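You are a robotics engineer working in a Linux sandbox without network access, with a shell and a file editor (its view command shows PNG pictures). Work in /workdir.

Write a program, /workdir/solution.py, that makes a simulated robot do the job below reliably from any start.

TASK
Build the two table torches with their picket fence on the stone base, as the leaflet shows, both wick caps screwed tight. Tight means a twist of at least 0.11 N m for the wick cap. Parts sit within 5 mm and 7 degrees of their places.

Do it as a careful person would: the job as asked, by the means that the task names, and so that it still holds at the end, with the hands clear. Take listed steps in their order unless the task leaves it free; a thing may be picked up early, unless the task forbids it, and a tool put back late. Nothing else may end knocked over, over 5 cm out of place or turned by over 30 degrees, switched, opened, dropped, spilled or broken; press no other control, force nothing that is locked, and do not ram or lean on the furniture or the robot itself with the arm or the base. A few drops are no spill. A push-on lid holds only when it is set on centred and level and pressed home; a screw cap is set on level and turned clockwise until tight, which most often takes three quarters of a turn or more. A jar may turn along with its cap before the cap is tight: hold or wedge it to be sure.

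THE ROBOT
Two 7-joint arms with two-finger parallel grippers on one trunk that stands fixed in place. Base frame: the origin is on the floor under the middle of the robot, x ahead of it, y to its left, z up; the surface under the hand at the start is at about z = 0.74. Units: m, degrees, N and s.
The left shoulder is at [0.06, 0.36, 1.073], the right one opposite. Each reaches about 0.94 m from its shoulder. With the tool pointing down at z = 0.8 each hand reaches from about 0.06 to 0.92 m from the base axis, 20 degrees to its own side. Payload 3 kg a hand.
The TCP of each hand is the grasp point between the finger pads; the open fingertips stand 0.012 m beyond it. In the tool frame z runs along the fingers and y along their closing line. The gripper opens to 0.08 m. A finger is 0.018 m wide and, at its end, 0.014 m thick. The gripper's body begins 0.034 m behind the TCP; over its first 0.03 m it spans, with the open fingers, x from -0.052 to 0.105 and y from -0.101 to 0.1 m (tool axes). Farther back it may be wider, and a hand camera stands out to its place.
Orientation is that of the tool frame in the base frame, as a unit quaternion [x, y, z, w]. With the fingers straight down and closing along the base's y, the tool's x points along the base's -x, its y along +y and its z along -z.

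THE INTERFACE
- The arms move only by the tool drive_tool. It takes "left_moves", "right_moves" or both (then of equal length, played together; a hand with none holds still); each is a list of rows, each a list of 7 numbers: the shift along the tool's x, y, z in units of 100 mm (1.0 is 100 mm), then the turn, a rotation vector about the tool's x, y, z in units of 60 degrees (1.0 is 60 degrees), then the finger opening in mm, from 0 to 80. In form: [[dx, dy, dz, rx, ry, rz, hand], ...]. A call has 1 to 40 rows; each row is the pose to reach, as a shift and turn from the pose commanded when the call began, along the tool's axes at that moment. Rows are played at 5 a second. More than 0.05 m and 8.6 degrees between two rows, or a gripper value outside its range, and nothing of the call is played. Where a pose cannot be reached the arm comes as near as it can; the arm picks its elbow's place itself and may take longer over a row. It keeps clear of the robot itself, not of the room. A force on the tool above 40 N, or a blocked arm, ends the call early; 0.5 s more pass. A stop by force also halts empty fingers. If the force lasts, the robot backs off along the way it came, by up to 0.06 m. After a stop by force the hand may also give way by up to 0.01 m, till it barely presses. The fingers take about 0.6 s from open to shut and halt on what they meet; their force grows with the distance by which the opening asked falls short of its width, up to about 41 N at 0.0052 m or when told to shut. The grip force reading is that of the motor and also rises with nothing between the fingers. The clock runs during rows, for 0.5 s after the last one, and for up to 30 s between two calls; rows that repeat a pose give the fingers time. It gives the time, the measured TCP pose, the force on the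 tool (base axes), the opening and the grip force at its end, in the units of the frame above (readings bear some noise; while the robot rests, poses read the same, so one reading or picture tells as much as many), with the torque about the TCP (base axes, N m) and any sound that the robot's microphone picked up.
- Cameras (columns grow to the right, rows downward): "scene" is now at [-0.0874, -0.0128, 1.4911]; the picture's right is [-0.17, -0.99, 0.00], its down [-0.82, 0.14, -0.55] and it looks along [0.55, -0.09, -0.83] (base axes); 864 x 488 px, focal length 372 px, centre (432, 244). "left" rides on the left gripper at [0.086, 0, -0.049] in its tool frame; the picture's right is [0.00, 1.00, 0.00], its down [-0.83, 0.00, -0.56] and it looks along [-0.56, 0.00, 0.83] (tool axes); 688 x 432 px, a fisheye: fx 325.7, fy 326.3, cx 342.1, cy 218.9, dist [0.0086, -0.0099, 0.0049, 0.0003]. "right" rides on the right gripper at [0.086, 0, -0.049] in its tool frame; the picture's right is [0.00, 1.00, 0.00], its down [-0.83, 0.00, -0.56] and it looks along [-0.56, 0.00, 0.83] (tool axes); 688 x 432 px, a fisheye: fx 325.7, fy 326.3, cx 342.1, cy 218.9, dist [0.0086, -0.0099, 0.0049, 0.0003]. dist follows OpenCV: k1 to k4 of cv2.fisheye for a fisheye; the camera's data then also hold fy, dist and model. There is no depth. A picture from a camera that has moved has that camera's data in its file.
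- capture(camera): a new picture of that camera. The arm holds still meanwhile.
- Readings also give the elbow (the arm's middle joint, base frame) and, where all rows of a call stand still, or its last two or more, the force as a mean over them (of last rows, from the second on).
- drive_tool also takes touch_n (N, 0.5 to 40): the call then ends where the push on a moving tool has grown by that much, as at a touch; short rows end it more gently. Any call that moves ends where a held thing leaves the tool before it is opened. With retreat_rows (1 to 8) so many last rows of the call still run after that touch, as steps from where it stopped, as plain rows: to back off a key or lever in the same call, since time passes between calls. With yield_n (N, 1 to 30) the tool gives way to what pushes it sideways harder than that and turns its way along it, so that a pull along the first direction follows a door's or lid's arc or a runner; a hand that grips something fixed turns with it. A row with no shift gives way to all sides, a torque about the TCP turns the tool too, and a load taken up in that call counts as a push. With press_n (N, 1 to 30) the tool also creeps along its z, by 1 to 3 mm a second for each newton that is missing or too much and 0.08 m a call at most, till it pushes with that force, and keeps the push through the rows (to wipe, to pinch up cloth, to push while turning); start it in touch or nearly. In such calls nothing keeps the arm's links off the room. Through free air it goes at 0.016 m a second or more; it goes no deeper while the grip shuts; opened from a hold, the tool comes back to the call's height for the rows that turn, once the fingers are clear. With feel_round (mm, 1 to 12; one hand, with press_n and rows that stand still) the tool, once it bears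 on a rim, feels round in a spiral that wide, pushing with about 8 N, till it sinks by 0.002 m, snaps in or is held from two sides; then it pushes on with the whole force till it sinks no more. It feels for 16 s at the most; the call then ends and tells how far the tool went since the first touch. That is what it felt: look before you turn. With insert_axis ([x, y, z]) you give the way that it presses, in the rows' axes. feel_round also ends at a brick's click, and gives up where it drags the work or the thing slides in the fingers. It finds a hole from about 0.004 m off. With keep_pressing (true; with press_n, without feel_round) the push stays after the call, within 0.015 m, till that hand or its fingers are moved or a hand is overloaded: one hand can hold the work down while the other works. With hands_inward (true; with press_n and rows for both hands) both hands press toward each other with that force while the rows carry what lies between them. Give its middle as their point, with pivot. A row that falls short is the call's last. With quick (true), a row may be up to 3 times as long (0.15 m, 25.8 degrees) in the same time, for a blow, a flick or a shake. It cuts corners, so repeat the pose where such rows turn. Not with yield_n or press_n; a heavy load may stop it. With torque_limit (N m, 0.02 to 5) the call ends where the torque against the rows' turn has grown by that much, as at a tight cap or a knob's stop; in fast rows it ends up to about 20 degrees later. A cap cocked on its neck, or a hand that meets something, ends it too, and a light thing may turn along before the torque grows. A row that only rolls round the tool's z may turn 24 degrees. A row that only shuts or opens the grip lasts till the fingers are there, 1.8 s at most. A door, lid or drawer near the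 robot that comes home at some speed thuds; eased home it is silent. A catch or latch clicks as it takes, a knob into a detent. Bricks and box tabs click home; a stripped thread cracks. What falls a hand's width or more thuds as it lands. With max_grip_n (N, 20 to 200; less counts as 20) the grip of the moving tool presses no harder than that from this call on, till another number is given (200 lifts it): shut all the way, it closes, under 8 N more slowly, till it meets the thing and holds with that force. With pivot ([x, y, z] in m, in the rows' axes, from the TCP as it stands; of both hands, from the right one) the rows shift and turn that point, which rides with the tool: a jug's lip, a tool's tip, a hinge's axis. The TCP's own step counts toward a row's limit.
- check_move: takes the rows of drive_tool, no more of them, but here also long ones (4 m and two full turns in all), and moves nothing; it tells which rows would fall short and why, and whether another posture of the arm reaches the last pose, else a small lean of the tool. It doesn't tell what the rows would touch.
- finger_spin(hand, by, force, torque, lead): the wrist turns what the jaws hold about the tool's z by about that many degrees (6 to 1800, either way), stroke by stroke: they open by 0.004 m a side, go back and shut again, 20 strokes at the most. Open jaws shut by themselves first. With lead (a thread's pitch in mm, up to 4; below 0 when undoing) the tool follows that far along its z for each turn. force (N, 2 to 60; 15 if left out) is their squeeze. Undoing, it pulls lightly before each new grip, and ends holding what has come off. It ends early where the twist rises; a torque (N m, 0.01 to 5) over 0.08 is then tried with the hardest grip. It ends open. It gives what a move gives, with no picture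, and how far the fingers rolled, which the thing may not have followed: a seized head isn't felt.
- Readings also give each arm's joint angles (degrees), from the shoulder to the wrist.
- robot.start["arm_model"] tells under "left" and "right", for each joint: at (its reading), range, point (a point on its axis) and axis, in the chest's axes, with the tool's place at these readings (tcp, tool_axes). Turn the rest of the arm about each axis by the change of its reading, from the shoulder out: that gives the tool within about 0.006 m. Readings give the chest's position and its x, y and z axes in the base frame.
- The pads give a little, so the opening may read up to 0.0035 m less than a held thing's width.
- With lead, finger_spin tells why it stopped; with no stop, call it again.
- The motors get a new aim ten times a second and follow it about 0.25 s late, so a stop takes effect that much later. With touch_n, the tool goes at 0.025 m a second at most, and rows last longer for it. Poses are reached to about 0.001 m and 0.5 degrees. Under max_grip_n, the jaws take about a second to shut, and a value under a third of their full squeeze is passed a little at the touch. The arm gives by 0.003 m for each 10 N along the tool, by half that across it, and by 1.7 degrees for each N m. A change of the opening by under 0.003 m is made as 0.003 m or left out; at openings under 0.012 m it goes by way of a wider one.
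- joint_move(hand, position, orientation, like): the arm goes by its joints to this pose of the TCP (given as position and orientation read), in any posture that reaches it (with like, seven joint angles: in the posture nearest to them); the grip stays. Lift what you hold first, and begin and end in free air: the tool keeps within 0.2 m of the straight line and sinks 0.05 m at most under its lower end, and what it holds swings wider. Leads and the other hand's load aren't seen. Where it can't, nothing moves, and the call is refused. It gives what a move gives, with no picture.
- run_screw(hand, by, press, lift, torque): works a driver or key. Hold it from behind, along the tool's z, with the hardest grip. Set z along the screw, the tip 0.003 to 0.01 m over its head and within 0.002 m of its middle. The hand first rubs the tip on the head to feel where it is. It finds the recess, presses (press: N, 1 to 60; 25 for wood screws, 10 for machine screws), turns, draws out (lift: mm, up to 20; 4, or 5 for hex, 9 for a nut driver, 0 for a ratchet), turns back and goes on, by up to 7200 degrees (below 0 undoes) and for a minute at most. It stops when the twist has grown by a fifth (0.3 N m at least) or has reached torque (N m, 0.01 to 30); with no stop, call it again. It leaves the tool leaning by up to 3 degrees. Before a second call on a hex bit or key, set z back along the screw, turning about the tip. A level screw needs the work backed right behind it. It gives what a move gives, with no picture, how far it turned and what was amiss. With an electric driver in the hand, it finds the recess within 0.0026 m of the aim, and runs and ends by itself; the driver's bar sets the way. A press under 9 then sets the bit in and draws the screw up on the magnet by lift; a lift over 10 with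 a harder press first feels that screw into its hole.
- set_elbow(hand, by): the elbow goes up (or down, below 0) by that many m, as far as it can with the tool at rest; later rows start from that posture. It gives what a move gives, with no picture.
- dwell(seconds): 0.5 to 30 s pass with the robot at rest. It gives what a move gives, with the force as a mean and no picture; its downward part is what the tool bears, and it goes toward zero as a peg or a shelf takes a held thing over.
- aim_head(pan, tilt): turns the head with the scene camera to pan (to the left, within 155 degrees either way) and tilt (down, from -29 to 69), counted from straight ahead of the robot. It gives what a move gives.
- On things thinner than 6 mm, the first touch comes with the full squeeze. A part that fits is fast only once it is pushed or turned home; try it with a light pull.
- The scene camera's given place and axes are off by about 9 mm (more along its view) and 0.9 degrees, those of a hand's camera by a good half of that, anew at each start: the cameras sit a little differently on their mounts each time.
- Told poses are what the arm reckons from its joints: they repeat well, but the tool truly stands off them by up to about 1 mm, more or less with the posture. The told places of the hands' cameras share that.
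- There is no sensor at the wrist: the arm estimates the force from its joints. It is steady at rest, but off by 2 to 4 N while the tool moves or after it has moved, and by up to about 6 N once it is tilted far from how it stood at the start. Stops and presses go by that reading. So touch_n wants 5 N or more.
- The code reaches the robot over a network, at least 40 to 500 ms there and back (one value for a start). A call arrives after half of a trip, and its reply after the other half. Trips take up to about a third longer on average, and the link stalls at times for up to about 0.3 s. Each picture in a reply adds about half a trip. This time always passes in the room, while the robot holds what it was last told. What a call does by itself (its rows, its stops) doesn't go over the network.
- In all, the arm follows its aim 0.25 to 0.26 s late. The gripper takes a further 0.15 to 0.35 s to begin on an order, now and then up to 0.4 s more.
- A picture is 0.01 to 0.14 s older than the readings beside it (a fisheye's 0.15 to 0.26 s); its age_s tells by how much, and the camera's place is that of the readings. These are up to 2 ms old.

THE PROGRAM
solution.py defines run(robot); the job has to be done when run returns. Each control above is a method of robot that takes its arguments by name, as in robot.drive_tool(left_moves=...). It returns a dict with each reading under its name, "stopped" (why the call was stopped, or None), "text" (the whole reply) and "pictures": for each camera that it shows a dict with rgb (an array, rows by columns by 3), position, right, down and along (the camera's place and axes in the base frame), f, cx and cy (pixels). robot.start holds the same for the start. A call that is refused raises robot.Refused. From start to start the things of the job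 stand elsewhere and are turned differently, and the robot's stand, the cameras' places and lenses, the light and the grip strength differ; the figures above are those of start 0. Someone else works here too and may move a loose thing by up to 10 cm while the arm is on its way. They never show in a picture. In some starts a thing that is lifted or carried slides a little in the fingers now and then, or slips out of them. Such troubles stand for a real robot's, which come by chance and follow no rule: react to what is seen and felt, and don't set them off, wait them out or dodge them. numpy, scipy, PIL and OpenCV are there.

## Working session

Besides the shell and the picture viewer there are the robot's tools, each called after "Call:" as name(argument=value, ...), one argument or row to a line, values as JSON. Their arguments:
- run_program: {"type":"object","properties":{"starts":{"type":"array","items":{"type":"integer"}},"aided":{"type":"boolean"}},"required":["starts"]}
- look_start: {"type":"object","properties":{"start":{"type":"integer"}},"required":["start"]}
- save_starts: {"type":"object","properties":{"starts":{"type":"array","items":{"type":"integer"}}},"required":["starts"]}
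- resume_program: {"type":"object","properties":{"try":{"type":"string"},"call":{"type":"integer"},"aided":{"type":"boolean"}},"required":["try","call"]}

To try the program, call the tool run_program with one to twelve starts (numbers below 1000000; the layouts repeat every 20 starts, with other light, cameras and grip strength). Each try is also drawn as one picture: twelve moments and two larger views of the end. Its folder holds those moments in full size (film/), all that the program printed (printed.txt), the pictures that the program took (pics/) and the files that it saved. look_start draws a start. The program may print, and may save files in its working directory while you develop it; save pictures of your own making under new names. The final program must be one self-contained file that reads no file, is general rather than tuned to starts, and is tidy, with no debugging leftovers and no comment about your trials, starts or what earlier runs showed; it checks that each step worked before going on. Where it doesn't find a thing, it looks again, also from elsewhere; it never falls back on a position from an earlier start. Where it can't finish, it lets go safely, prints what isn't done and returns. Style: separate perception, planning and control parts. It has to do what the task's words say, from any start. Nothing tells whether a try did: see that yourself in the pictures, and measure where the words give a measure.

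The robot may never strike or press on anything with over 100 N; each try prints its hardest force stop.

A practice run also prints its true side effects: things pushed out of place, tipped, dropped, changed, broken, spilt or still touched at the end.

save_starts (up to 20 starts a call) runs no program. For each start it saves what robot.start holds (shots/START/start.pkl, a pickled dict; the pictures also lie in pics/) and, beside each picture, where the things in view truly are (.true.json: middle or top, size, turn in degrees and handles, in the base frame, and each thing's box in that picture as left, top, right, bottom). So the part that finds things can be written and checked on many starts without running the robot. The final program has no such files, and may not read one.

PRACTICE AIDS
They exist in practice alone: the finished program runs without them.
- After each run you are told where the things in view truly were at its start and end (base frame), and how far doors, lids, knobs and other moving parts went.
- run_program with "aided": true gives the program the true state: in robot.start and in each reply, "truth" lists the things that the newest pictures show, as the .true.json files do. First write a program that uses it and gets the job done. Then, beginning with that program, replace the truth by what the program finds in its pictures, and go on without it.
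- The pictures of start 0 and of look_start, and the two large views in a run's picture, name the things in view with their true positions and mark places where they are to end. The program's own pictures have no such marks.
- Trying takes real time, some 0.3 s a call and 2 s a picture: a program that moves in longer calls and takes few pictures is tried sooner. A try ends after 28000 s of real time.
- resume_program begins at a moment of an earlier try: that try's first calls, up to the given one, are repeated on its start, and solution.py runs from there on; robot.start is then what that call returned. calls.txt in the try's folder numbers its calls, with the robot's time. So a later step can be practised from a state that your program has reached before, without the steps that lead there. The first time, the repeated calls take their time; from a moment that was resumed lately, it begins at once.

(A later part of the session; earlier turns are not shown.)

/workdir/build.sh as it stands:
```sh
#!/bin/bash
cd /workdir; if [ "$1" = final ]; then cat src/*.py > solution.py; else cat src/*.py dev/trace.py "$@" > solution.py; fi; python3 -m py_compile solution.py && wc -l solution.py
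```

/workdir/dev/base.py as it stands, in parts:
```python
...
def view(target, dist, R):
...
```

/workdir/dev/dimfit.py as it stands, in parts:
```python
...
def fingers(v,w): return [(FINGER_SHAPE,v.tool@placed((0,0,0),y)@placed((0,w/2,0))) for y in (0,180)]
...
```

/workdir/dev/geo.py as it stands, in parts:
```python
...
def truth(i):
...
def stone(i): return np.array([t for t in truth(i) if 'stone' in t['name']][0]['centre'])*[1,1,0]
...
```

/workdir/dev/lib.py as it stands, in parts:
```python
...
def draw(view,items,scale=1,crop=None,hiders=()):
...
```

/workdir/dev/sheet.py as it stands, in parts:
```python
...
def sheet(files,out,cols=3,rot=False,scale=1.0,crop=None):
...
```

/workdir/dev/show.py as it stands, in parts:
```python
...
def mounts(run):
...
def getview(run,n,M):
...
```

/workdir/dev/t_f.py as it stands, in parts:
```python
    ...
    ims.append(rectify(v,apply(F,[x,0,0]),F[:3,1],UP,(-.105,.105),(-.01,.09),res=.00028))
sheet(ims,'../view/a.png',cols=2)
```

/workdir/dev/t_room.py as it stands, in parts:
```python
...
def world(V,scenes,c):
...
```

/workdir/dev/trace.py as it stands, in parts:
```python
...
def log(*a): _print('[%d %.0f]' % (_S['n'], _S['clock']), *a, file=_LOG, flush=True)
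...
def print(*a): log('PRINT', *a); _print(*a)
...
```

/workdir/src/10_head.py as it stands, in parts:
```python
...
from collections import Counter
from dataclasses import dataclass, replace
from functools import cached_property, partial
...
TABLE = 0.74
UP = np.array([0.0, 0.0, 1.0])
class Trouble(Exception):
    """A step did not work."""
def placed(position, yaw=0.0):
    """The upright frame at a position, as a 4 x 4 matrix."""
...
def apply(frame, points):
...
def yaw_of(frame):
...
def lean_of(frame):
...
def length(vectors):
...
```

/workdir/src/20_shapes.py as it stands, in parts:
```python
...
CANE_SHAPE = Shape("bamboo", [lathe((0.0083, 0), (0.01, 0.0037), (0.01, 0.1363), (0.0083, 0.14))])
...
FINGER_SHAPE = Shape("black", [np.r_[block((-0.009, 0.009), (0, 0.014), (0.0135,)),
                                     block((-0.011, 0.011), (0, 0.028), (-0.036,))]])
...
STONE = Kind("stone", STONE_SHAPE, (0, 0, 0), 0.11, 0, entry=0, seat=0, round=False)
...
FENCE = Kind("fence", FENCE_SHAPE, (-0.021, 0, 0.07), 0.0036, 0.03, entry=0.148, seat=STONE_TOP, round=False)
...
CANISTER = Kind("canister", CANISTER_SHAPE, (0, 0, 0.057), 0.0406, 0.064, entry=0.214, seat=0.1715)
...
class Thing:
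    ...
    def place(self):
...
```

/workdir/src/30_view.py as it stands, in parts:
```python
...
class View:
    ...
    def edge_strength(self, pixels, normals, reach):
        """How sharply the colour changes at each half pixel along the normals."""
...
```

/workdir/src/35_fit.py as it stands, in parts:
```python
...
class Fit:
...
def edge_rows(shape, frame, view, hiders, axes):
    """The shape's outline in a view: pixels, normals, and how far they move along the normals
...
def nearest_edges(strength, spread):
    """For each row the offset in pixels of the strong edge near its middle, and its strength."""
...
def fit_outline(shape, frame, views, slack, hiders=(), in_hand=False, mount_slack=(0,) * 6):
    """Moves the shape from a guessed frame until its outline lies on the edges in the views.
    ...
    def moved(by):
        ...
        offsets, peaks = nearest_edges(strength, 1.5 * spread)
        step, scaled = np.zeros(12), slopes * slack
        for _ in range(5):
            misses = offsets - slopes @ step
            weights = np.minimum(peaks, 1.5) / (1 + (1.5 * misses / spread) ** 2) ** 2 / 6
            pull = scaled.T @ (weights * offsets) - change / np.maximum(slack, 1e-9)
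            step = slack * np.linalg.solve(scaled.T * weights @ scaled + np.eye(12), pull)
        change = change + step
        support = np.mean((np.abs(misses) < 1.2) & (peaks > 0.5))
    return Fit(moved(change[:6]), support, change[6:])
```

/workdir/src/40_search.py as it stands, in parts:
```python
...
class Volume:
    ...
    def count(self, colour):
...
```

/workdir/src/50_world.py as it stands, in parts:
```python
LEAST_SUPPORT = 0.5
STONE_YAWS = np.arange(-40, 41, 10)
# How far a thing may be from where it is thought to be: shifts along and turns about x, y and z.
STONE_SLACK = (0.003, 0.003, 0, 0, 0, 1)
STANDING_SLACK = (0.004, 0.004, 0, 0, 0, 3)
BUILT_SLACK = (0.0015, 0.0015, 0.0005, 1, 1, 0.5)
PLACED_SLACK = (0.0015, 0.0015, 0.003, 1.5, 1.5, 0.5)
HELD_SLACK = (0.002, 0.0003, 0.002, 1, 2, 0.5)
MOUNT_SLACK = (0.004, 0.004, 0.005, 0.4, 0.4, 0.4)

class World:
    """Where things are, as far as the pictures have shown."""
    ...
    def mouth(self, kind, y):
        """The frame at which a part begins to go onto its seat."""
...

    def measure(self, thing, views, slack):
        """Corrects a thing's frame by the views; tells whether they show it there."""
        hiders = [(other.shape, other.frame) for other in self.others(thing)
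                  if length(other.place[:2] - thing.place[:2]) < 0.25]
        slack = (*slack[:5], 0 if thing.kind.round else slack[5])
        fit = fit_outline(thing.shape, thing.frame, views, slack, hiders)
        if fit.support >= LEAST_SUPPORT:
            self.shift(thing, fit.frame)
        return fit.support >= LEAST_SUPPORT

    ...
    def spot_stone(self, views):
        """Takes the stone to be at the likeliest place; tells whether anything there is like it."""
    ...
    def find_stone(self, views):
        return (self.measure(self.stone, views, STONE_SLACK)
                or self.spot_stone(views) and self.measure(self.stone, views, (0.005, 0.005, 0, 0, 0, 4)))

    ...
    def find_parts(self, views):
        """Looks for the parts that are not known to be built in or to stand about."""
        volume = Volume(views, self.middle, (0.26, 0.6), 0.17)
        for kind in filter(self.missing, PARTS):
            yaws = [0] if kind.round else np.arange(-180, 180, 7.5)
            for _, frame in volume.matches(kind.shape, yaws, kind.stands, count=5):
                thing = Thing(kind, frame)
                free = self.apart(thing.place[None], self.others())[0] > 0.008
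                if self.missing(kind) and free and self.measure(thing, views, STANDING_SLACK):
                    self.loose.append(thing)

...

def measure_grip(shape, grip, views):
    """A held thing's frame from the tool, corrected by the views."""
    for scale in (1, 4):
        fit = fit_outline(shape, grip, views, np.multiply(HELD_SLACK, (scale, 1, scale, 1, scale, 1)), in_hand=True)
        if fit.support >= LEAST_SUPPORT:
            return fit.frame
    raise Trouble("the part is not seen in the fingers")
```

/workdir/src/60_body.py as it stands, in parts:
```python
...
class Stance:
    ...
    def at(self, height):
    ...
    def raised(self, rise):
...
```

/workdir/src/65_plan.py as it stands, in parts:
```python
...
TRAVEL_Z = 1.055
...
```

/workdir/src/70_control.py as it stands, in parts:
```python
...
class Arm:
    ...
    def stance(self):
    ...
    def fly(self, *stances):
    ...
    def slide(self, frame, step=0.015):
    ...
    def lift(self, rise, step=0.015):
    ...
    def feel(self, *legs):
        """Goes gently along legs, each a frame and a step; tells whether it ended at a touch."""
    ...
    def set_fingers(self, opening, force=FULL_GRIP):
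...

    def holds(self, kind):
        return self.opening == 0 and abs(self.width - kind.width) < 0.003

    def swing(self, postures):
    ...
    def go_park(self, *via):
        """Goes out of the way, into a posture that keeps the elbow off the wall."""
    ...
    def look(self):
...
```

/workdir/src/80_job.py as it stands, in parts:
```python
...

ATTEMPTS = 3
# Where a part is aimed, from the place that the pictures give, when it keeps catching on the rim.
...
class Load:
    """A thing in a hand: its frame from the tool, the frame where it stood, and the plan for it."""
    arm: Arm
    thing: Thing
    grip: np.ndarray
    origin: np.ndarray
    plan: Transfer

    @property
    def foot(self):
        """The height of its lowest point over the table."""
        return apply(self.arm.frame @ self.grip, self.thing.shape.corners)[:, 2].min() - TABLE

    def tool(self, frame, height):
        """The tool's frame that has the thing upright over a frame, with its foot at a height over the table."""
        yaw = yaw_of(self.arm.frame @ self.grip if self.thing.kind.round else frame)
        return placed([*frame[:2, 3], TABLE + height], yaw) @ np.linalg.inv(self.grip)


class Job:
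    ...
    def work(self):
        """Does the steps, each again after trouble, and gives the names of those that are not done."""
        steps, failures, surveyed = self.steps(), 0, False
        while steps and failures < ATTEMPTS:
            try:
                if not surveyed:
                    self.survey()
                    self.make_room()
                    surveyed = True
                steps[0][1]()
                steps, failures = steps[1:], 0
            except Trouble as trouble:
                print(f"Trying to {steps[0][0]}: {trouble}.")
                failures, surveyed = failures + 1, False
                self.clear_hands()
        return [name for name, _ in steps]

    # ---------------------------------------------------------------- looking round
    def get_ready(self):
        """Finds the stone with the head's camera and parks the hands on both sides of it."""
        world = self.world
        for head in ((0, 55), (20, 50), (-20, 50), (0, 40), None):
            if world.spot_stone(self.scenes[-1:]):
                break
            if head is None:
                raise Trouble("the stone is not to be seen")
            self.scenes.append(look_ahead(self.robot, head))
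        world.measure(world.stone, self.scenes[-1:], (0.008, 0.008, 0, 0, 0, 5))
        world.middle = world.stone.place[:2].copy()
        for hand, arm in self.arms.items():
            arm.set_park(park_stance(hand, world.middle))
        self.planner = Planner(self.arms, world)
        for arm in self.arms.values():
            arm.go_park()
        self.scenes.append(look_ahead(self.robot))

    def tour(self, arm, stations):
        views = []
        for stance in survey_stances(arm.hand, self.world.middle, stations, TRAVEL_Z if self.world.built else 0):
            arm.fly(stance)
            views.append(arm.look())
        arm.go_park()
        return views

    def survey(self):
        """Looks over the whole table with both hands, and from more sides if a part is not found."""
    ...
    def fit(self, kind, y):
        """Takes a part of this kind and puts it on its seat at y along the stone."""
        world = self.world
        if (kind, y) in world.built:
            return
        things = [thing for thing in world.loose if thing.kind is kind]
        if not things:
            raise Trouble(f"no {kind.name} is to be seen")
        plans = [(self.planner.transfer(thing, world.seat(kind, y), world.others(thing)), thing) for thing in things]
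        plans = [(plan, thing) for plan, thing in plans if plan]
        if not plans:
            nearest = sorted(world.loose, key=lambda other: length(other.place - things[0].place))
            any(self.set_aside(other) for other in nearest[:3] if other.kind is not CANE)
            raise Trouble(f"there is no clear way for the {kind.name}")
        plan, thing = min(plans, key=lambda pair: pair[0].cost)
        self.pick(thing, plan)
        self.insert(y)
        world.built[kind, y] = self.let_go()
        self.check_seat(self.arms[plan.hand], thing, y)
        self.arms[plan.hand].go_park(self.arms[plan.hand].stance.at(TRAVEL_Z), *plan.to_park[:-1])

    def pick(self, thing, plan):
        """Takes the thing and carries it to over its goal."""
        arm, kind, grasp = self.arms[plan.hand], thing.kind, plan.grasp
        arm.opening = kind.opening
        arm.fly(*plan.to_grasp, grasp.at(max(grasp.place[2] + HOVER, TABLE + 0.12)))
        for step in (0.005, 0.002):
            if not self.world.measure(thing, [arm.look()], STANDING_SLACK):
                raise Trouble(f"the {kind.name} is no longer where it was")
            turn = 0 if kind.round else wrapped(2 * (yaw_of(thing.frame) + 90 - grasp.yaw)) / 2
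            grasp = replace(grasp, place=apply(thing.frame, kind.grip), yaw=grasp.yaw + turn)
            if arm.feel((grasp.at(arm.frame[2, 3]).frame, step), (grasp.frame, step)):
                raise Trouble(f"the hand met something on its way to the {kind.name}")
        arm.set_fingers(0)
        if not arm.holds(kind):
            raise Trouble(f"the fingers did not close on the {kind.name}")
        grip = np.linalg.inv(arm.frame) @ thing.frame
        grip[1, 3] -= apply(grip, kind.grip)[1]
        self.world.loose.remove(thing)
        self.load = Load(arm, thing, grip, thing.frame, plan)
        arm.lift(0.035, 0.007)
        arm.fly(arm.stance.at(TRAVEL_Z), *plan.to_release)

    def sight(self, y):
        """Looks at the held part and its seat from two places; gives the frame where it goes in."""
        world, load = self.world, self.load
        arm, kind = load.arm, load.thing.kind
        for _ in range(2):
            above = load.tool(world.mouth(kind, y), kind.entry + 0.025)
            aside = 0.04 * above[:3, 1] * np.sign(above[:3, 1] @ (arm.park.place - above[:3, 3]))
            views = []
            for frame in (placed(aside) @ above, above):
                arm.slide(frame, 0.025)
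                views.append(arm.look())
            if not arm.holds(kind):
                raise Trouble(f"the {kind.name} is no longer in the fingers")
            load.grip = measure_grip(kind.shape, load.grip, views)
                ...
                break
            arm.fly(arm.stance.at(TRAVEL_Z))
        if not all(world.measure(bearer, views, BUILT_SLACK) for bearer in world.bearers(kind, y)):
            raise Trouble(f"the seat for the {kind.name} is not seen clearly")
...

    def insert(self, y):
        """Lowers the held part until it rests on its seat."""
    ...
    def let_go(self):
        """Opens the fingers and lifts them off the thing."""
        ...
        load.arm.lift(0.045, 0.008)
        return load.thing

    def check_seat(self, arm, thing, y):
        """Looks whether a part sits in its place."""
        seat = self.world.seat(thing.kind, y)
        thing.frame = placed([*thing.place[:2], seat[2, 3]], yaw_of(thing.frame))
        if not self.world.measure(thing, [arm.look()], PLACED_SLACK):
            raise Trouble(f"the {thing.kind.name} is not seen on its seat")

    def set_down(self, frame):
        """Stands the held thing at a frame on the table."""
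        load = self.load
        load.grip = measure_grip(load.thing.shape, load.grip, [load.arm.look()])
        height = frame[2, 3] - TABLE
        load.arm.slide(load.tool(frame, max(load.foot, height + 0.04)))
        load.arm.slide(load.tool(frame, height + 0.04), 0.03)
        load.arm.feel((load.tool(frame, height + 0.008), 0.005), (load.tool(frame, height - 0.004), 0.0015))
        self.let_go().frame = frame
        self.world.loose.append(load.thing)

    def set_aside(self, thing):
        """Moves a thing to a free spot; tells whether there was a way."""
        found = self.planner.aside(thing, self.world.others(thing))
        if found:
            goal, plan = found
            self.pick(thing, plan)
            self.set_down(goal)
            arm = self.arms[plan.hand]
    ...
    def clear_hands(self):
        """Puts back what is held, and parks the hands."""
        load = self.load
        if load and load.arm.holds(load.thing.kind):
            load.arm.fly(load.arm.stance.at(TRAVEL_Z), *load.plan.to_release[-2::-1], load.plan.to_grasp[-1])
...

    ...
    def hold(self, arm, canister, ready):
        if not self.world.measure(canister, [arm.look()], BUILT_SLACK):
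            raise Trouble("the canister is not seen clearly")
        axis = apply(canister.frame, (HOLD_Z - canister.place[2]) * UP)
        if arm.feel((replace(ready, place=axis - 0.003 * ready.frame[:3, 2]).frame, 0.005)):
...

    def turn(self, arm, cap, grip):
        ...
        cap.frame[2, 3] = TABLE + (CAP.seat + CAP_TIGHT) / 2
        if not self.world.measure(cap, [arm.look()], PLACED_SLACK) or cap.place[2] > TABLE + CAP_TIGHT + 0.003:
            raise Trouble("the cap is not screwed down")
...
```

```bash
cd /workdir && python3 - <<'E'
def sub(p,*pairs):
    s=open(p).read()
    for a,b in pairs:
        assert s.count(a)==1,(p,a,s.count(a))
        s=s.replace(a,b)
    open(p,'w').write(s)
sub('src/35_fit.py',
("support = np.mean((np.abs(misses) < 1.2) & (peaks > 0.5))","support = np.mean((np.abs(misses) < 0.9 + 0.0003 * length(slopes[:, :3])) & (peaks > 0.5))"),
("""    return Fit(moved(change[:6]), support, change[6:])
""","""    return Fit(moved(change[:6]), support, change[6:])


def locate(shape, frame, views, slacks, hiders=(), in_hand=False):
    \"\"\"The fit within the first slack, or within a further one if that is distinctly better.\"\"\"
    best = None
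    for slack in slacks:
        fit = fit_outline(shape, frame, views, slack, hiders, in_hand)
        if best is None or fit.support > best.support + 0.08:
            best = fit
        if best.support > 0.9:
            break
    return best
"""))
sub('src/50_world.py',
("""# How far a thing may be from where it is thought to be: shifts along and turns about x, y and z.
STONE_SLACK = (0.003, 0.003, 0, 0, 0, 1)
STANDING_SLACK = (0.004, 0.004, 0, 0, 0, 3)
BUILT_SLACK = (0.0015, 0.0015, 0.0005, 1, 1, 0.5)
PLACED_SLACK = (0.0015, 0.0015, 0.003, 1.5, 1.5, 0.5)
HELD_SLACK = (0.002, 0.0003, 0.002, 1, 2, 0.5)
""","""# How far a thing is likely to be, and how far it may be, from where it is thought to be:
# shifts along and turns about x, y and z.
KNOWN_STONE = ((0.003, 0.003, 0, 0, 0, 1),)
SPOTTED_STONE = ((0.006, 0.006, 0, 0, 0, 4),)
STANDING = ((0.004, 0.004, 0, 0, 0, 3), (0.012, 0.012, 0, 0, 0, 8))
BUILT = ((0.0015, 0.0015, 0.0005, 1, 1, 0.5), (0.004, 0.004, 0.001, 3, 3, 1))
PLACED = ((0.0015, 0.0015, 0.002, 1.5, 1.5, 0.5), (0.003, 0.003, 0.005, 8, 8, 2))
HELD = ((0.0015, 0.0012, 0.0006, 1, 2, 0.5), (0.003, 0.0012, 0.006, 1, 6, 0.5))
"""),
("def measure(self, thing, views, slack):","def measure(self, thing, views, slacks):"),
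("""        slack = (*slack[:5], 0 if thing.kind.round else slack[5])
        fit = fit_outline(thing.shape, thing.frame, views, slack, hiders)
""","""        fit = locate(thing.shape, thing.frame, views, np.multiply(slacks, [1] * 5 + [not thing.kind.round]), hiders)
"""),
("STONE_SLACK)\n                or self.spot_stone(views) and self.measure(self.stone, views, (0.005, 0.005, 0, 0, 0, 4)))","KNOWN_STONE)\n                or self.spot_stone(views) and self.measure(self.stone, views, SPOTTED_STONE))"),
("views, STANDING_SLACK)","views, STANDING)"),
("""

def measure_grip(shape, grip, views):
    \"\"\"A held thing's frame from the tool, corrected by the views.\"\"\"
    for scale in (1, 4):
        fit = fit_outline(shape, grip, views, np.multiply(HELD_SLACK, (scale, 1, scale, 1, scale, 1)), in_hand=True)
        if fit.support >= LEAST_SUPPORT:
            return fit.frame
    raise Trouble("the part is not seen in the fingers")
""",""))
sub('src/70_control.py',
("""    def holds(self, kind):
        return self.opening == 0 and abs(self.width - kind.width) < 0.003
""","""    @property
    def loaded(self):
        return self.opening == 0 and self.width > 0.0018

    def grasp(self, kind):
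        \"\"\"Shuts the fingers on a part of this kind.\"\"\"
        self.set_fingers(0)
        if not self.loaded or abs(self.width - kind.width) > 0.005:
            raise Trouble(f"the fingers did not close on the {kind.name}")
"""))
sub('src/80_job.py',
("ATTEMPTS = 3","ATTEMPTS = 4"),
("""    def tool(self, frame, height):""","""    def measure(self, views):
        \"\"\"Corrects the grip by the views; tells whether they show the thing in the fingers.\"\"\"
        fit = locate(self.thing.shape, self.grip, views, HELD, in_hand=True)
        if fit.support >= LEAST_SUPPORT:
            self.grip = fit.frame
        return fit.support >= LEAST_SUPPORT

    def tool(self, frame, height):"""),
("""                if not surveyed:
                    self.survey()
""","""                if not surveyed:
                    self.clear_hands()
                    self.survey()
"""),
("""                failures, surveyed = failures + 1, False
                self.clear_hands()
""","""                failures, surveyed = failures + 1, False
        with suppress(Trouble):
            self.clear_hands()
"""),
("self.scenes[-1:], (0.008, 0.008, 0, 0, 0, 5))","self.scenes[-1:], SPOTTED_STONE)"),
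("""        self.pick(thing, plan)
        self.insert(y)
        world.built[kind, y] = self.let_go()
        self.check_seat(self.arms[plan.hand], thing, y)
        self.arms[plan.hand].go_park(self.arms[plan.hand].stance.at(TRAVEL_Z), *plan.to_park[:-1])
""","""        self.pick(thing, plan)
        self.insert(y)
        load = self.let_go()
        self.check_seat(load, y)
        world.built[kind, y] = thing
        load.arm.go_park(load.arm.stance.at(TRAVEL_Z), *plan.to_park[:-1])
"""),
("[arm.look()], STANDING_SLACK)","[arm.look()], STANDING)"),
("""        arm.set_fingers(0)
        if not arm.holds(kind):
            raise Trouble(f"the fingers did not close on the {kind.name}")
        grip = np.linalg.inv(arm.frame) @ thing.frame
        grip[1, 3] -= apply(grip, kind.grip)[1]
        self.world.loose.remove(thing)
        self.load = Load(arm, thing, grip, thing.frame, plan)
        arm.lift(0.035, 0.007)
        arm.fly(arm.stance.at(TRAVEL_Z), *plan.to_release)
""","""        self.world.loose.remove(thing)
        self.take(arm, thing, thing.frame, plan)
        arm.fly(arm.stance.at(TRAVEL_Z), *plan.to_release)

    def take(self, arm, thing, origin, plan):
        \"\"\"Shuts the fingers on the thing between them and lifts it.\"\"\"
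        arm.grasp(thing.kind)
        grip = np.linalg.inv(arm.frame) @ thing.frame
        grip[1, 3] -= apply(grip, thing.kind.grip)[1]
        self.load = Load(arm, thing, grip, origin, plan)
        arm.lift(0.035, 0.007)
"""),
("""            if not arm.holds(kind):
                raise Trouble(f"the {kind.name} is no longer in the fingers")
            load.grip = measure_grip(kind.shape, load.grip, views)
""","""            if not arm.loaded or not load.measure(views):
                raise Trouble(f"the {kind.name} is not seen in the fingers")
"""),
("views, BUILT_SLACK) for bearer","views, BUILT) for bearer"),
("""        return load.thing

    def check_seat(self, arm, thing, y):
        \"\"\"Looks whether a part sits in its place.\"\"\"
        seat = self.world.seat(thing.kind, y)
        thing.frame = placed([*thing.place[:2], seat[2, 3]], yaw_of(thing.frame))
        if not self.world.measure(thing, [arm.look()], PLACED_SLACK):
            raise Trouble(f"the {thing.kind.name} is not seen on its seat")
""","""        return load

    def check_seat(self, load, y):
        \"\"\"Looks whether a part sits in its place, and takes it off again if it sits badly.\"\"\"
        arm, thing, seat = load.arm, load.thing, self.world.seat(load.thing.kind, y)
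        above, views = arm.frame, []
        for frame in (None, self.sidestep(arm, placed(0.02 * UP) @ above)):
            if frame is not None:
                arm.slide(frame, 0.025)
            views.append(arm.look())
            thing.frame = placed([*(above @ load.grip)[:2, 3], seat[2, 3]], yaw_of(thing.frame))
            seen = self.world.measure(thing, views, PLACED)
            if seen and self.world.sits(thing, y):
                return
        if not seen:
            raise Trouble(f"the {thing.kind.name} is not seen on its seat")
        grasp = replace(arm.stance, place=apply(thing.frame, thing.kind.grip))
        arm.slide(grasp.raised(0.045).frame)
        arm.feel((grasp.frame, 0.003))
        self.take(arm, thing, load.origin, load.plan)
        raise Trouble(f"the {thing.kind.name} sat badly")

    @staticmethod
    def sidestep(arm, frame):
        \"\"\"A frame beside the given one, for a second view.\"\"\"
        return placed(0.04 * frame[:3, 1] * np.sign(frame[:3, 1] @ (arm.park.place - frame[:3, 3]))) @ frame
"""),
("""            aside = 0.04 * above[:3, 1] * np.sign(above[:3, 1] @ (arm.park.place - above[:3, 3]))
            views = []
            for frame in (placed(aside) @ above, above):
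""","""            views = []
            for frame in (self.sidestep(arm, above), above):
"""),
("""        load.grip = measure_grip(load.thing.shape, load.grip, [load.arm.look()])
""","""        load.measure([load.arm.look()])
"""),
("self.let_go().frame = frame","self.let_go().thing.frame = frame"),
("if load and load.arm.holds(load.thing.kind):","if load and load.arm.loaded:"),
("""        if not self.world.measure(canister, [arm.look()], BUILT_SLACK):
            raise Trouble("the canister is not seen clearly")
""",""),
("""        arm.set_fingers(0)
        if not arm.holds(CANISTER):
            raise Trouble("the fingers did not close on the canister")
""","""        arm.grasp(CANISTER)
"""),
("[arm.look()], BUILT_SLACK):\n            raise Trouble(\"the cap is not seen","[arm.look()], BUILT):\n            raise Trouble(\"the cap is not seen"),
("[arm.look()], PLACED_SLACK) or","[arm.look()], PLACED) or"),
)
sub('src/50_world.py',
("""    def measure(self, thing""","""    def sits(self, thing, y):
        \"\"\"Whether a part is upright and all the way down on its seat.\"\"\"
        kind = thing.kind
        beside = length(thing.place[:2] - self.mouth(kind, y)[:2, 3])
        above = thing.place[2] - TABLE - kind.seat
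        return beside < 0.004 and above < min(0.004, 0.6 * (kind.entry - kind.seat)) and lean_of(thing.frame) < 6

    def measure(self, thing"""))
sub('src/10_head.py',("from dataclasses","from contextlib import suppress\nfrom dataclasses"))
E
cat > dev/t_find.py <<'E'
# t_find.py run... : first survey of each run, offline
from show import *
from geo import truth
def survey_views(run,k=0):
    M,F=mounts(run); ns=sorted({f['n'] for f in F if f['views']>=10}); n=ns[k]
    C=[int(l.split('[')[1].split()[0]) for l in open(run+'/log.txt') if '  capture' in l]; cnt=max(f['views'] for f in F if f['n']==n)
    V=[getview(run,c,M) for c in [c for c in C if c<=n][-cnt:]]
    for v in V: v.hiders=[(FINGER_SHAPE,v.tool@placed((0,0,0),y)@placed((0,.04,0))) for y in (0,180)]
    return V,[f for f in F if f['n']==n]
if __name__=='__main__':
  for r in sys.argv[1:]:
   for run in glob.glob('/workdir/runs/'+r):
    V,F=survey_views(run); w=World(); w.stone=Thing(STONE,np.array([f for f in F if f['name']=='stone'][-1]['frame'])); w.middle=w.stone.place[:2]
    T=truth(int(run.split('start')[1])%20); sup=[]; _l=locate
    import lib
    def spy(*a,**k):
        f=_l(*a,**k); sup.append(round(float(f.support),2)); return f
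    lib.locate=spy; t=time.time(); w.find_parts(V); lib.locate=_l
    print(run[-12:],'%.1fs'%(time.time()-t),sup)
    print('  ',*['%s %s'%(th.kind.name,min(((apply(th.frame,(-.002*(th.kind is FENCE),0,0))-t['centre'])[:2]*1000 for t in T if t['name'].endswith(th.kind.name)),key=length).round().astype(int)) for th in w.loose])
E
cd dev && python3 t_find.py '016_*'
```

```text
s/016_start3 4.5s [0.78, 0.78, 0.76, 0.77, 0.82, 0.9, 0.93, 0.74, 0.88]
   cane [-1  1] cane [-1  1] fence [-1  0] basket [-1  1] basket [-1  1] canister [-1 -1] canister [-1 -1] cap [-1 -1] cap [-2 -2]
/016_start18 4.5s [0.67, 0.76, 0.74, 0.66, 0.79, 0.91, 0.9, 0.88, 0.83]
   cane [1 0] cane [1 1] fence [1 0] basket [1 0] basket [1 1] canister [ 1 -1] canister [2 0] cap [ 1 -1] cap [0 0]
/016_start10 4.8s [0.54, 0.62, 0.59, 0.72, 0.73, 0.77, 0.77, 0.73, 0.75]
   cane [-2  1] cane [1 8] fence [0 0] basket [-1  1] basket [0 1] canister [ 0 -1] canister [ 0 -1] cap [ 1 -2] cap [0 0]
```

```bash
cd /workdir/dev && cat > t_x.py <<'E'
from t_find import *
run='/workdir/runs/016_start10'; V,F=survey_views(run)
A=placed([.437,.366,.746]); B=placed([.436,.358,.746])
sheet([draw(v,[(CANE_SHAPE,A),(CANE_SHAPE,B)],3,(330,500)) for v in V[:4]],'../view/a.png',cols=4)
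for fr in (A,B):
  for v in V:
    px,nm,sl=edge_rows(CANE_SHAPE,fr,v,(),fr)
    if len(px)<3: continue
    off,pk=nearest_edges(v.edge_strength(px,nm,6),1.5); print(len(px),round(np.mean((abs(off)<1.2)&(pk>.5)),2),end=' | ')
  print()
E
python3 t_x.py
```

```text
38 0.5 | 74 0.27 | 135 0.83 | 75 0.65 | 29 0.59 | 147 0.62 | 126 0.67 | 101 0.24 | 
42 0.71 | 77 0.51 | 140 0.23 | 81 0.74 | 33 0.55 | 152 0.43 | 130 0.48 | 106 0.55 | 
```

View /workdir/view/a.png

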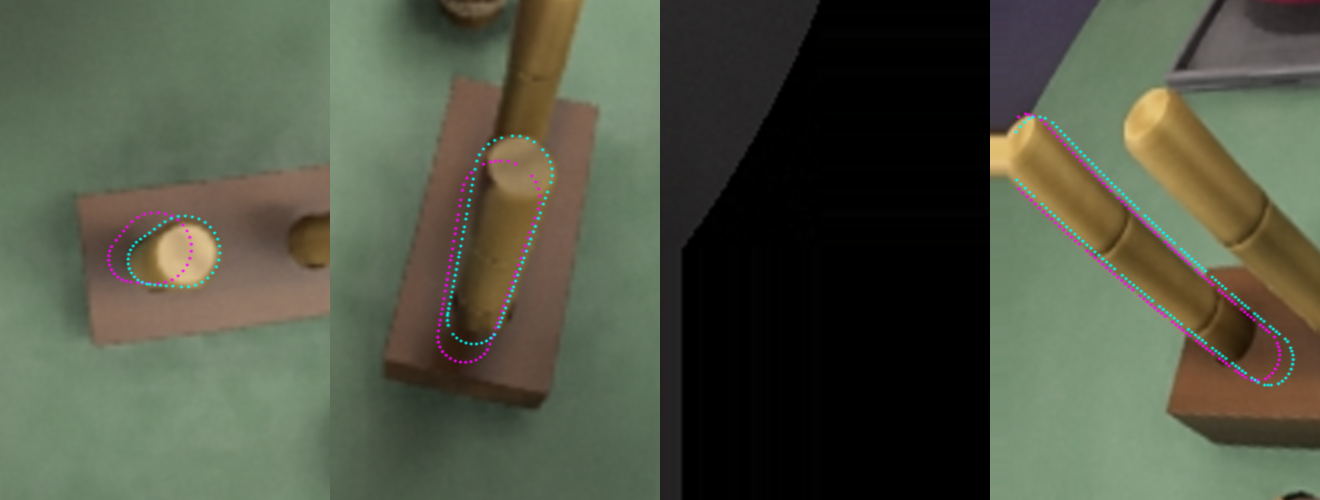

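```bash
cd /workdir && ./build.sh
```

```text
1526 solution.py
```

Call:
run_program(
  starts=[10,3,18,0,5,4],
  aided=true,
)

```text
start 10: the program ran to its end; ended at 748 s after 289 calls; force stops 0; side effects: none; picture: runs/017_start10/film.png
truly, at the start (base frame, m): small picket fence middle [0.365, 0.051, 0.779], turned -83.0 degrees; bamboo cane middle [0.436, 0.358, 0.816], turned -83.0 degrees; torch basket middle [0.486, 0.212, 0.784], turned 98.0 degrees; torch canister middle [0.492, -0.368, 0.773], turned 122.0 degrees; bamboo cane middle [0.444, 0.294, 0.816], turned -83.0 degrees; torch basket middle [0.351, 0.243, 0.784], turned -12.0 degrees; torch canister middle [0.571, -0.171, 0.773], turned -79.0 degrees; wick cap middle [0.472, -0.141, 0.756], turned 149.0 degrees; wick cap middle [0.426, -0.286, 0.756], turned -84.0 degrees; leaflet middle [0.776, -0.177, 0.873], turned -92.0 degrees; pink rugby ball middle [0.65, 0.41, 0.796], turned -87.0 degrees; cane holder middle [0.44, 0.326, 0.755], turned -83.0 degrees; torch base stone middle [0.5, 0.03, 0.758], turned -90.0 degrees
truly, at the end (base frame, m): small picket fence middle [0.498, 0.03, 0.815], turned -90.0 degrees; bamboo cane middle [0.5, 0.1, 0.818], turned -34.0 degrees; torch basket middle [0.5, 0.1, 0.91], turned 142.0 degrees; torch canister middle [0.501, -0.041, 0.944], turned 62.0 degrees; bamboo cane middle [0.5, -0.04, 0.818], turned -79.0 degrees; torch basket middle [0.5, -0.04, 0.91], turned -27.0 degrees; torch canister middle [0.501, 0.101, 0.944], turned -64.0 degrees; wick cap middle [0.501, -0.041, 0.983], turned 90.0 degrees; wick cap middle [0.501, 0.101, 0.983], turned -83.0 degrees; pink rugby ball middle [0.65, 0.41, 0.796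], turned -87.0 degrees; cane holder middle [0.44, 0.326, 0.755], turned -83.0 degrees; leaflet middle [0.776, -0.177, 0.873], turned -92.0 degrees
Trying to tighten the left cap: the hand met something on its way to the cap.
Both torches are built and their caps are tight.

start 3: the program ran to its end; ended at 650 s after 245 calls; force stops 0; side effects: none; picture: runs/017_start3/film.png
truly, at the start (base frame, m): small picket fence middle [0.38, 0.001, 0.779], turned 84.0 degrees; bamboo cane middle [0.507, 0.246, 0.816], turned -71.0 degrees; torch basket middle [0.396, 0.181, 0.784], turned -142.0 degrees; torch canister middle [0.484, -0.308, 0.773], turned 120.0 degrees; bamboo cane middle [0.527, 0.185, 0.816], turned -71.0 degrees; torch basket middle [0.394, 0.297, 0.784], turned -5.0 degrees; torch canister middle [0.389, -0.215, 0.773], turned -81.0 degrees; wick cap middle [0.474, -0.402, 0.756], turned -50.0 degrees; wick cap middle [0.316, -0.344, 0.756], turned -144.0 degrees; leaflet middle [0.833, -0.289, 0.873], turned -78.0 degrees; cane holder middle [0.517, 0.216, 0.755], turned -71.0 degrees; pink rugby ball middle [0.65, 0.36, 0.796], turned -87.0 degrees; torch base stone middle [0.5, -0.02, 0.758], turned -90.0 degrees
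truly, at the end (base frame, m): small picket fence middle [0.498, -0.021, 0.815], turned -90.0 degrees; bamboo cane middle [0.5, -0.09, 0.818], turned -72.0 degrees; torch basket middle [0.5, 0.05, 0.91], turned -102.0 degrees; torch canister middle [0.5, 0.052, 0.944], turned 120.0 degrees; bamboo cane middle [0.501, 0.05, 0.818], turned -56.0 degrees; torch basket middle [0.5, -0.089, 0.91], turned -20.0 degrees; torch canister middle [0.5, -0.09, 0.944], turned -80.0 degrees; wick cap middle [0.5, 0.052, 0.983], turned -50.0 degrees; wick cap middle [0.5, -0.09, 0.983], turned -138.0 degrees; pink rugby ball middle [0.65, 0.36, 0.796], turned -87.0 degrees; cane holder middle [0.517, 0.216, 0.755], turned -71.0 degrees; leaflet middle [0.833, -0.289, 0.873], turned -78.0 degrees
Both torches are built and their caps are tight.

start 18: the program ran to its end; ended at 402 s after 207 calls; force stops 0; side effects: none; picture: runs/017_start18/film.png
truly, at the start (base frame, m): small picket fence middle [0.637, -0.007, 0.779], turned -99.0 degrees; bamboo cane middle [0.76, 0.267, 0.816], turned -76.0 degrees; torch basket middle [0.624, 0.199, 0.784], turned 130.0 degrees; torch canister middle [0.73, -0.271, 0.773], turned 24.0 degrees; bamboo cane middle [0.775, 0.205, 0.816], turned -76.0 degrees; torch basket middle [0.632, 0.297, 0.784], turned 2.0 degrees; torch canister middle [0.596, -0.256, 0.773], turned -98.0 degrees; wick cap middle [0.723, -0.199, 0.756], turned 39.0 degrees; wick cap middle [0.642, -0.181, 0.756], turned 178.0 degrees; torch base stone middle [0.75, -0.02, 0.758], turned -90.0 degrees; cane holder middle [0.768, 0.236, 0.755], turned -76.0 degrees
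truly, at the end (base frame, m): small picket fence middle [0.633, 0.068, 0.779], turned -98.0 degrees; bamboo cane middle [0.75, -0.091, 0.818], turned -77.0 degrees; torch basket middle [0.624, 0.199, 0.784], turned 130.0 degrees; torch canister middle [0.73, -0.271, 0.773], turned 24.0 degrees; bamboo cane middle [0.75, 0.05, 0.818], turned -32.0 degrees; torch basket middle [0.632, 0.297, 0.784], turned 2.0 degrees; torch canister middle [0.596, -0.256, 0.773], turned -98.0 degrees; wick cap middle [0.723, -0.199, 0.756], turned 39.0 degrees; wick cap middle [0.642, -0.181, 0.756], turned 178.0 degrees; cane holder middle [0.768, 0.236, 0.755], turned -76.0 degrees
Trying to fit the picket fence: the seat for the fence is not seen clearly.
Trying to fit the picket fence: the seat for the fence is not seen clearly.
Trying to fit the picket fence: the seat for the fence is not seen clearly.
Trying to fit the picket fence: the hand met something on its way to the fence.
Not done: fit the picket fence, fit the left basket, fit the right basket, fit the left canister, fit the right canister, fit the left cap, tighten the left cap, fit the right cap, tighten the right cap.

start 0: the program ran to its end; ended at 505 s after 270 calls; force stops 0; side effects: tt fence on the floor; picture: runs/017_start0/film.png
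truly, at the start (base frame, m): small picket fence middle [0.316, 0.067, 0.779], turned -76.0 degrees; bamboo cane middle [0.398, 0.288, 0.816], turned -88.0 degrees; torch basket middle [0.321, 0.275, 0.784], turned -9.0 degrees; torch canister middle [0.552, -0.244, 0.773], turned -41.0 degrees; bamboo cane middle [0.401, 0.224, 0.816], turned -88.0 degrees; torch basket middle [0.541, 0.221, 0.784], turned 168.0 degrees; torch canister middle [0.376, -0.29, 0.773], turned 103.0 degrees; wick cap middle [0.359, -0.41, 0.756], turned 6.0 degrees; wick cap middle [0.492, -0.394, 0.756], turned 177.0 degrees; leaflet middle [0.729, -0.26, 0.873], turned -87.0 degrees; cane holder middle [0.399, 0.256, 0.755], turned -88.0 degrees; pink rugby ball middle [0.6, 0.36, 0.796], turned -87.0 degrees; torch base stone middle [0.45, -0.02, 0.758], turned -90.0 degrees
truly, at the end (base frame, m): small picket fence middle [0.385, 0.12, 0.021], turned 50.0 degrees; bamboo cane middle [0.45, -0.09, 0.818], turned -77.0 degrees; torch basket middle [0.321, 0.275, 0.784], turned -9.0 degrees; torch canister middle [0.552, -0.244, 0.773], turned -41.0 degrees; bamboo cane middle [0.451, 0.05, 0.818], turned -35.0 degrees; torch basket middle [0.541, 0.221, 0.784], turned 168.0 degrees; torch canister middle [0.376, -0.29, 0.773], turned 103.0 degrees; wick cap middle [0.359, -0.41, 0.756], turned 6.0 degrees; wick cap middle [0.492, -0.394, 0.756], turned 177.0 degrees; pink rugby ball middle [0.6, 0.36, 0.796], turned -87.0 degrees; cane holder middle [0.399, 0.256, 0.755], turned -87.0 degrees; leaflet middle [0.729, -0.26, 0.873], turned -87.0 degrees
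Trying to fit the left cane: stopped in row 8 (left hand): the held thing left the tool; the commanded pose is now the measured one.
Trying to fit the right cane: stopped in row 5 (left hand): the held thing left the tool; the commanded pose is now the measured one.
Trying to fit the picket fence: stopped in row 4 (right hand): the held thing left the tool; the commanded pose is now the measured one.
Trying to fit the picket fence: no fence is to be seen.
Trying to fit the picket fence: no fence is to be seen.
Trying to fit the picket fence: no fence is to be seen.
Not done: fit the picket fence, fit the left basket, fit the right basket, fit the left canister, fit the right canister, fit the left cap, tighten the left cap, fit the right cap, tighten the right cap.

start 5: the program ran to its end; ended at 690 s after 283 calls; force stops 0; side effects: none; picture: runs/017_start5/film.png
truly, at the start (base frame, m): small picket fence middle [0.317, -0.017, 0.779], turned -83.0 degrees; bamboo cane middle [0.57, 0.193, 0.816], turned -76.0 degrees; torch basket middle [0.469, 0.385, 0.784], turned 37.0 degrees; torch canister middle [0.449, -0.251, 0.773], turned -29.0 degrees; bamboo cane middle [0.586, 0.131, 0.816], turned -76.0 degrees; torch basket middle [0.398, 0.228, 0.784], turned -69.0 degrees; torch canister middle [0.521, -0.294, 0.773], turned -91.0 degrees; wick cap middle [0.545, -0.159, 0.756], turned 35.0 degrees; wick cap middle [0.385, -0.326, 0.756], turned -141.0 degrees; pink rugby ball middle [0.6, 0.36, 0.796], turned -87.0 degrees; cane holder middle [0.578, 0.162, 0.755], turned -76.0 degrees; torch base stone middle [0.45, -0.02, 0.758], turned -90.0 degrees; leaflet middle [0.741, -0.314, 0.873], turned -85.0 degrees
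truly, at the end (base frame, m): small picket fence middle [0.447, -0.019, 0.815], turned -90.0 degrees; bamboo cane middle [0.45, -0.09, 0.818], turned -95.0 degrees; torch basket middle [0.45, -0.09, 0.91], turned 36.0 degrees; torch canister middle [0.449, -0.09, 0.944], turned -29.0 degrees; bamboo cane middle [0.45, 0.05, 0.818], turned -93.0 degrees; torch basket middle [0.45, 0.05, 0.91], turned -70.0 degrees; torch canister middle [0.449, 0.05, 0.944], turned -92.0 degrees; wick cap middle [0.449, -0.09, 0.983], turned 35.0 degrees; wick cap middle [0.449, 0.05, 0.983], turned -141.0 degrees; pink rugby ball middle [0.6, 0.36, 0.796], turned -87.0 degrees; leaflet middle [0.741, -0.314, 0.873], turned -85.0 degrees; cane holder middle [0.578, 0.162, 0.755], turned -76.0 degrees
Trying to tighten the right cap: the hand met something on its way to the cap.
Both torches are built and their caps are tight.

start 4: the program ran to its end; ended at 999 s after 356 calls; force stops 0; side effects: none; picture: runs/017_start4/film.png
truly, at the start (base frame, m): small picket fence middle [0.471, -0.098, 0.779], turned 100.0 degrees; bamboo cane middle [0.593, 0.265, 0.816], turned -89.0 degrees; torch basket middle [0.496, 0.202, 0.784], turned -146.0 degrees; torch canister middle [0.768, 0.098, 0.773], turned 66.0 degrees; bamboo cane middle [0.595, 0.201, 0.816], turned -89.0 degrees; torch basket middle [0.552, 0.392, 0.784], turned -140.0 degrees; torch canister middle [0.674, -0.215, 0.773], turned -16.0 degrees; wick cap middle [0.486, -0.314, 0.756], turned -171.0 degrees; wick cap middle [0.465, -0.248, 0.756], turned -85.0 degrees; cane holder middle [0.594, 0.233, 0.755], turned -89.0 degrees; torch base stone middle [0.6, 0.03, 0.758],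 turned -90.0 degrees; pink rugby ball middle [0.75, 0.41, 0.796], turned -87.0 degrees; leaflet middle [0.935, -0.205, 0.873], turned -84.0 degrees
truly, at the end (base frame, m): small picket fence middle [0.597, 0.03, 0.815], turned -90.0 degrees; bamboo cane middle [0.6, -0.041, 0.818], turned -90.0 degrees; torch basket middle [0.599, -0.041, 0.91], turned -146.0 degrees; torch canister middle [0.598, -0.041, 0.944], turned 99.0 degrees; bamboo cane middle [0.6, 0.1, 0.818], turned -30.0 degrees; torch basket middle [0.6, 0.099, 0.91], turned -140.0 degrees; torch canister middle [0.598, 0.1, 0.944], turned -18.0 degrees; wick cap middle [0.598, -0.041, 0.983], turned 164.0 degrees; wick cap middle [0.598, 0.1, 0.983], turned -99.0 degrees; pink rugby ball middle [0.75, 0.41, 0.796], turned -87.0 degrees; cane holder middle [0.594, 0.233, 0.755], turned -89.0 degrees
Trying to fit the left cane: the canister is no longer where it was.
Trying to tighten the right cap: the cap does not get tight.
Both torches are built and their caps are tight.
```

View /workdir/runs/017_start10/film.png

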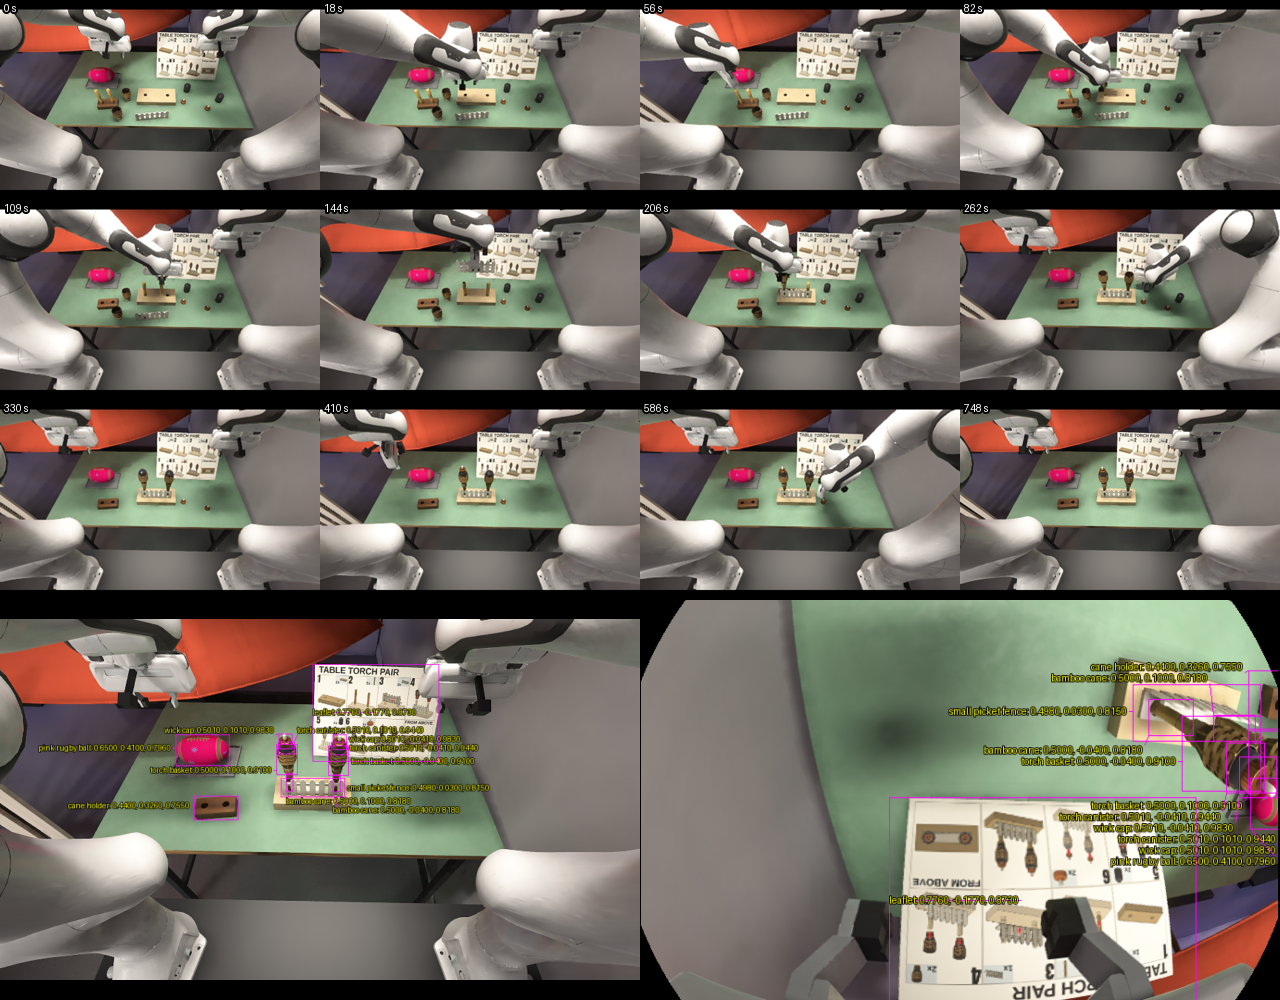

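```bash
cd /workdir; grep -n -B7 -A3 "held thing left" runs/017_start0/log.txt | sed 's/; the commanded.*//; s/  */ /g; s/F=\[[^]]*\]//; s/j=\[[^]]*\]//' | cut -c1-170
```

```text
62-[31 55] fit cane n1 sup 0.81 at [403.2 219.8 746. ] lean 0.0 yaw 0.0 by [ 2.5 -5.9 0. ] [0. 0. 0.] ERR [ 2.2 -4.2 0. ] tilt 0
63-[32 60] l drive T p=[400.6 223.3 869.7] yaw -60.0 pit 0.2 w=44.1  
64-[33 60] capture left
65-[33 60] fit cane n1 sup 0.78 at [401.1 223.1 746. ] lean 0.0 yaw 0.0 by [ 0.5 -0.9 0. ] [0. 0. 0.] ERR [ 0.1 -0.9 0. ] tilt 0
66-[33 60] fit cane n1 sup 0.81 at [401.1 223. 746. ] lean 0.0 yaw 0.0 by [ 0.6 -1.1 0. ] [0. 0. 0.] ERR [ 0.1 -1. 0. ] tilt 0
67-[34 62] l drive T p=[400.6 223.3 869.7] yaw -60.0 pit 0.2 w=44.1  
68-[35 64] l drive p=[400.5 223.2 869.7] yaw -60.0 pit 0.1 w=19.1  
69:[36 66] l drive p=[401.1 223.5 904.7] yaw -60.0 pit 0.1 w=0.0   stopped in row 8 (left hand): the held thing left the tool
70:[36 66] PRINT Trying to fit the left cane: stopped in row 8 (left hand): the held thing left the tool
71-[37 67] l drive p=[401.1 223.5 904.7] yaw -60.0 pit 0.1 w=19.9  
72-[38 71] l drive p=[ 477.8 333.4 1079.6] yaw -0.1 pit -0.1 w=19.9  
73-[39 72] l drive p=[ 456.8 333.1 1080.9] yaw 0.1 pit -19.6 w=19.9  
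--
153-[83 158] l drive T p=[398.3 288. 870.5] yaw 0.0 pit 0.1 w=44.1  
154-[84 158] capture left
155-[84 158] fit cane n1 sup 0.85 at [398.7 287.7 746. ] lean 0.0 yaw 0.0 by [1.1 0.1 0. ] [0. 0. 0.] ERR [ 0.7 -0.3 0. ] tilt 0
156-[84 158] fit cane n1 sup 0.85 at [398.7 287.7 746. ] lean 0.0 yaw 0.0 by [1.1 0.1 0. ] [0. 0. 0.] ERR [ 0.7 -0.3 0. ] tilt 0
157-[85 160] l drive T p=[398.3 288.1 869.5] yaw 0.0 pit 0.1 w=44.1  
158-[86 161] l drive p=[398.3 288.1 869.5] yaw 0.0 pit 0.1 w=19.1  
159-[87 164] l drive p=[398.7 287.7 904.4] yaw 0.0 pit 0.1 w=18.3  
160:[88 165] l drive p=[ 403.5 257.6 1055.8] yaw -0.0 pit 0.0 w=0.0   heard: thud stopped in row 5 (left hand): the held thing left the tool
161:[88 165] PRINT Trying to fit the right cane: stopped in row 5 (left hand): the held thing left the tool
162-[89 167] l drive p=[ 403.7 257.5 1055.7] yaw -0.0 pit 0.0 w=19.9  
163-[90 169] l drive p=[ 477. 332.6 1080.1] yaw 0.0 pit 0.0 w=19.9  
164-[91 170] l drive p=[ 457.9 333. 1080. ] yaw -0.0 pit -19.9 w=19.9  
--
238-[133 253] r drive T p=[300.6 61.6 809.6] yaw -75.7 pit -0.0 w=29.6  
239-[134 253] capture right
240-[134 253] fit fence n1 sup 0.81 at [320. 67.3 740. ] lean 0.0 yaw 14.0 by [0.2 0.3 0. ] [ 0. 0. -0.5] ERR [ 2.1 -0.2 0.2] tilt 0
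241-[134 253] fit fence n1 sup 0.81 at [320. 67.3 740. ] lean 0.0 yaw 14.0 by [0.2 0.3 0. ] [ 0. 0. -0.5] ERR [ 2.1 -0.2 0.2] tilt 0
242-[135 255] r drive T p=[299.5 61.7 809.9] yaw -75.7 pit 0.2 w=29.6  
243-[136 257] r drive p=[299.5 61.8 809.8] yaw -75.7 pit 0.2 w=3.6  
244-[137 259] r drive p=[299.5 61.6 845. ] yaw -75.7 pit 0.2 w=3.6  
245:[138 260] r drive p=[299.9 61.8 995.1] yaw -75.6 pit -0.1 w=0.0   heard: thud stopped in row 4 (right hand): the held thing left the tool
246:[138 260] PRINT Trying to fit the picket fence: stopped in row 4 (right hand): the held thing left the tool
247-[139 262] r drive p=[299.8 61.9 995.1] yaw -75.6 pit -0.0 w=19.9   heard: thud
248-[140 266] r drive p=[ 477.7 -368.1 1079. ] yaw 0.0 pit 0.1 w=19.9  
249-[141 267] l drive p=[ 458.1 332.2 1079.9] yaw -0.1 pit -20.1 w=44.1  
```

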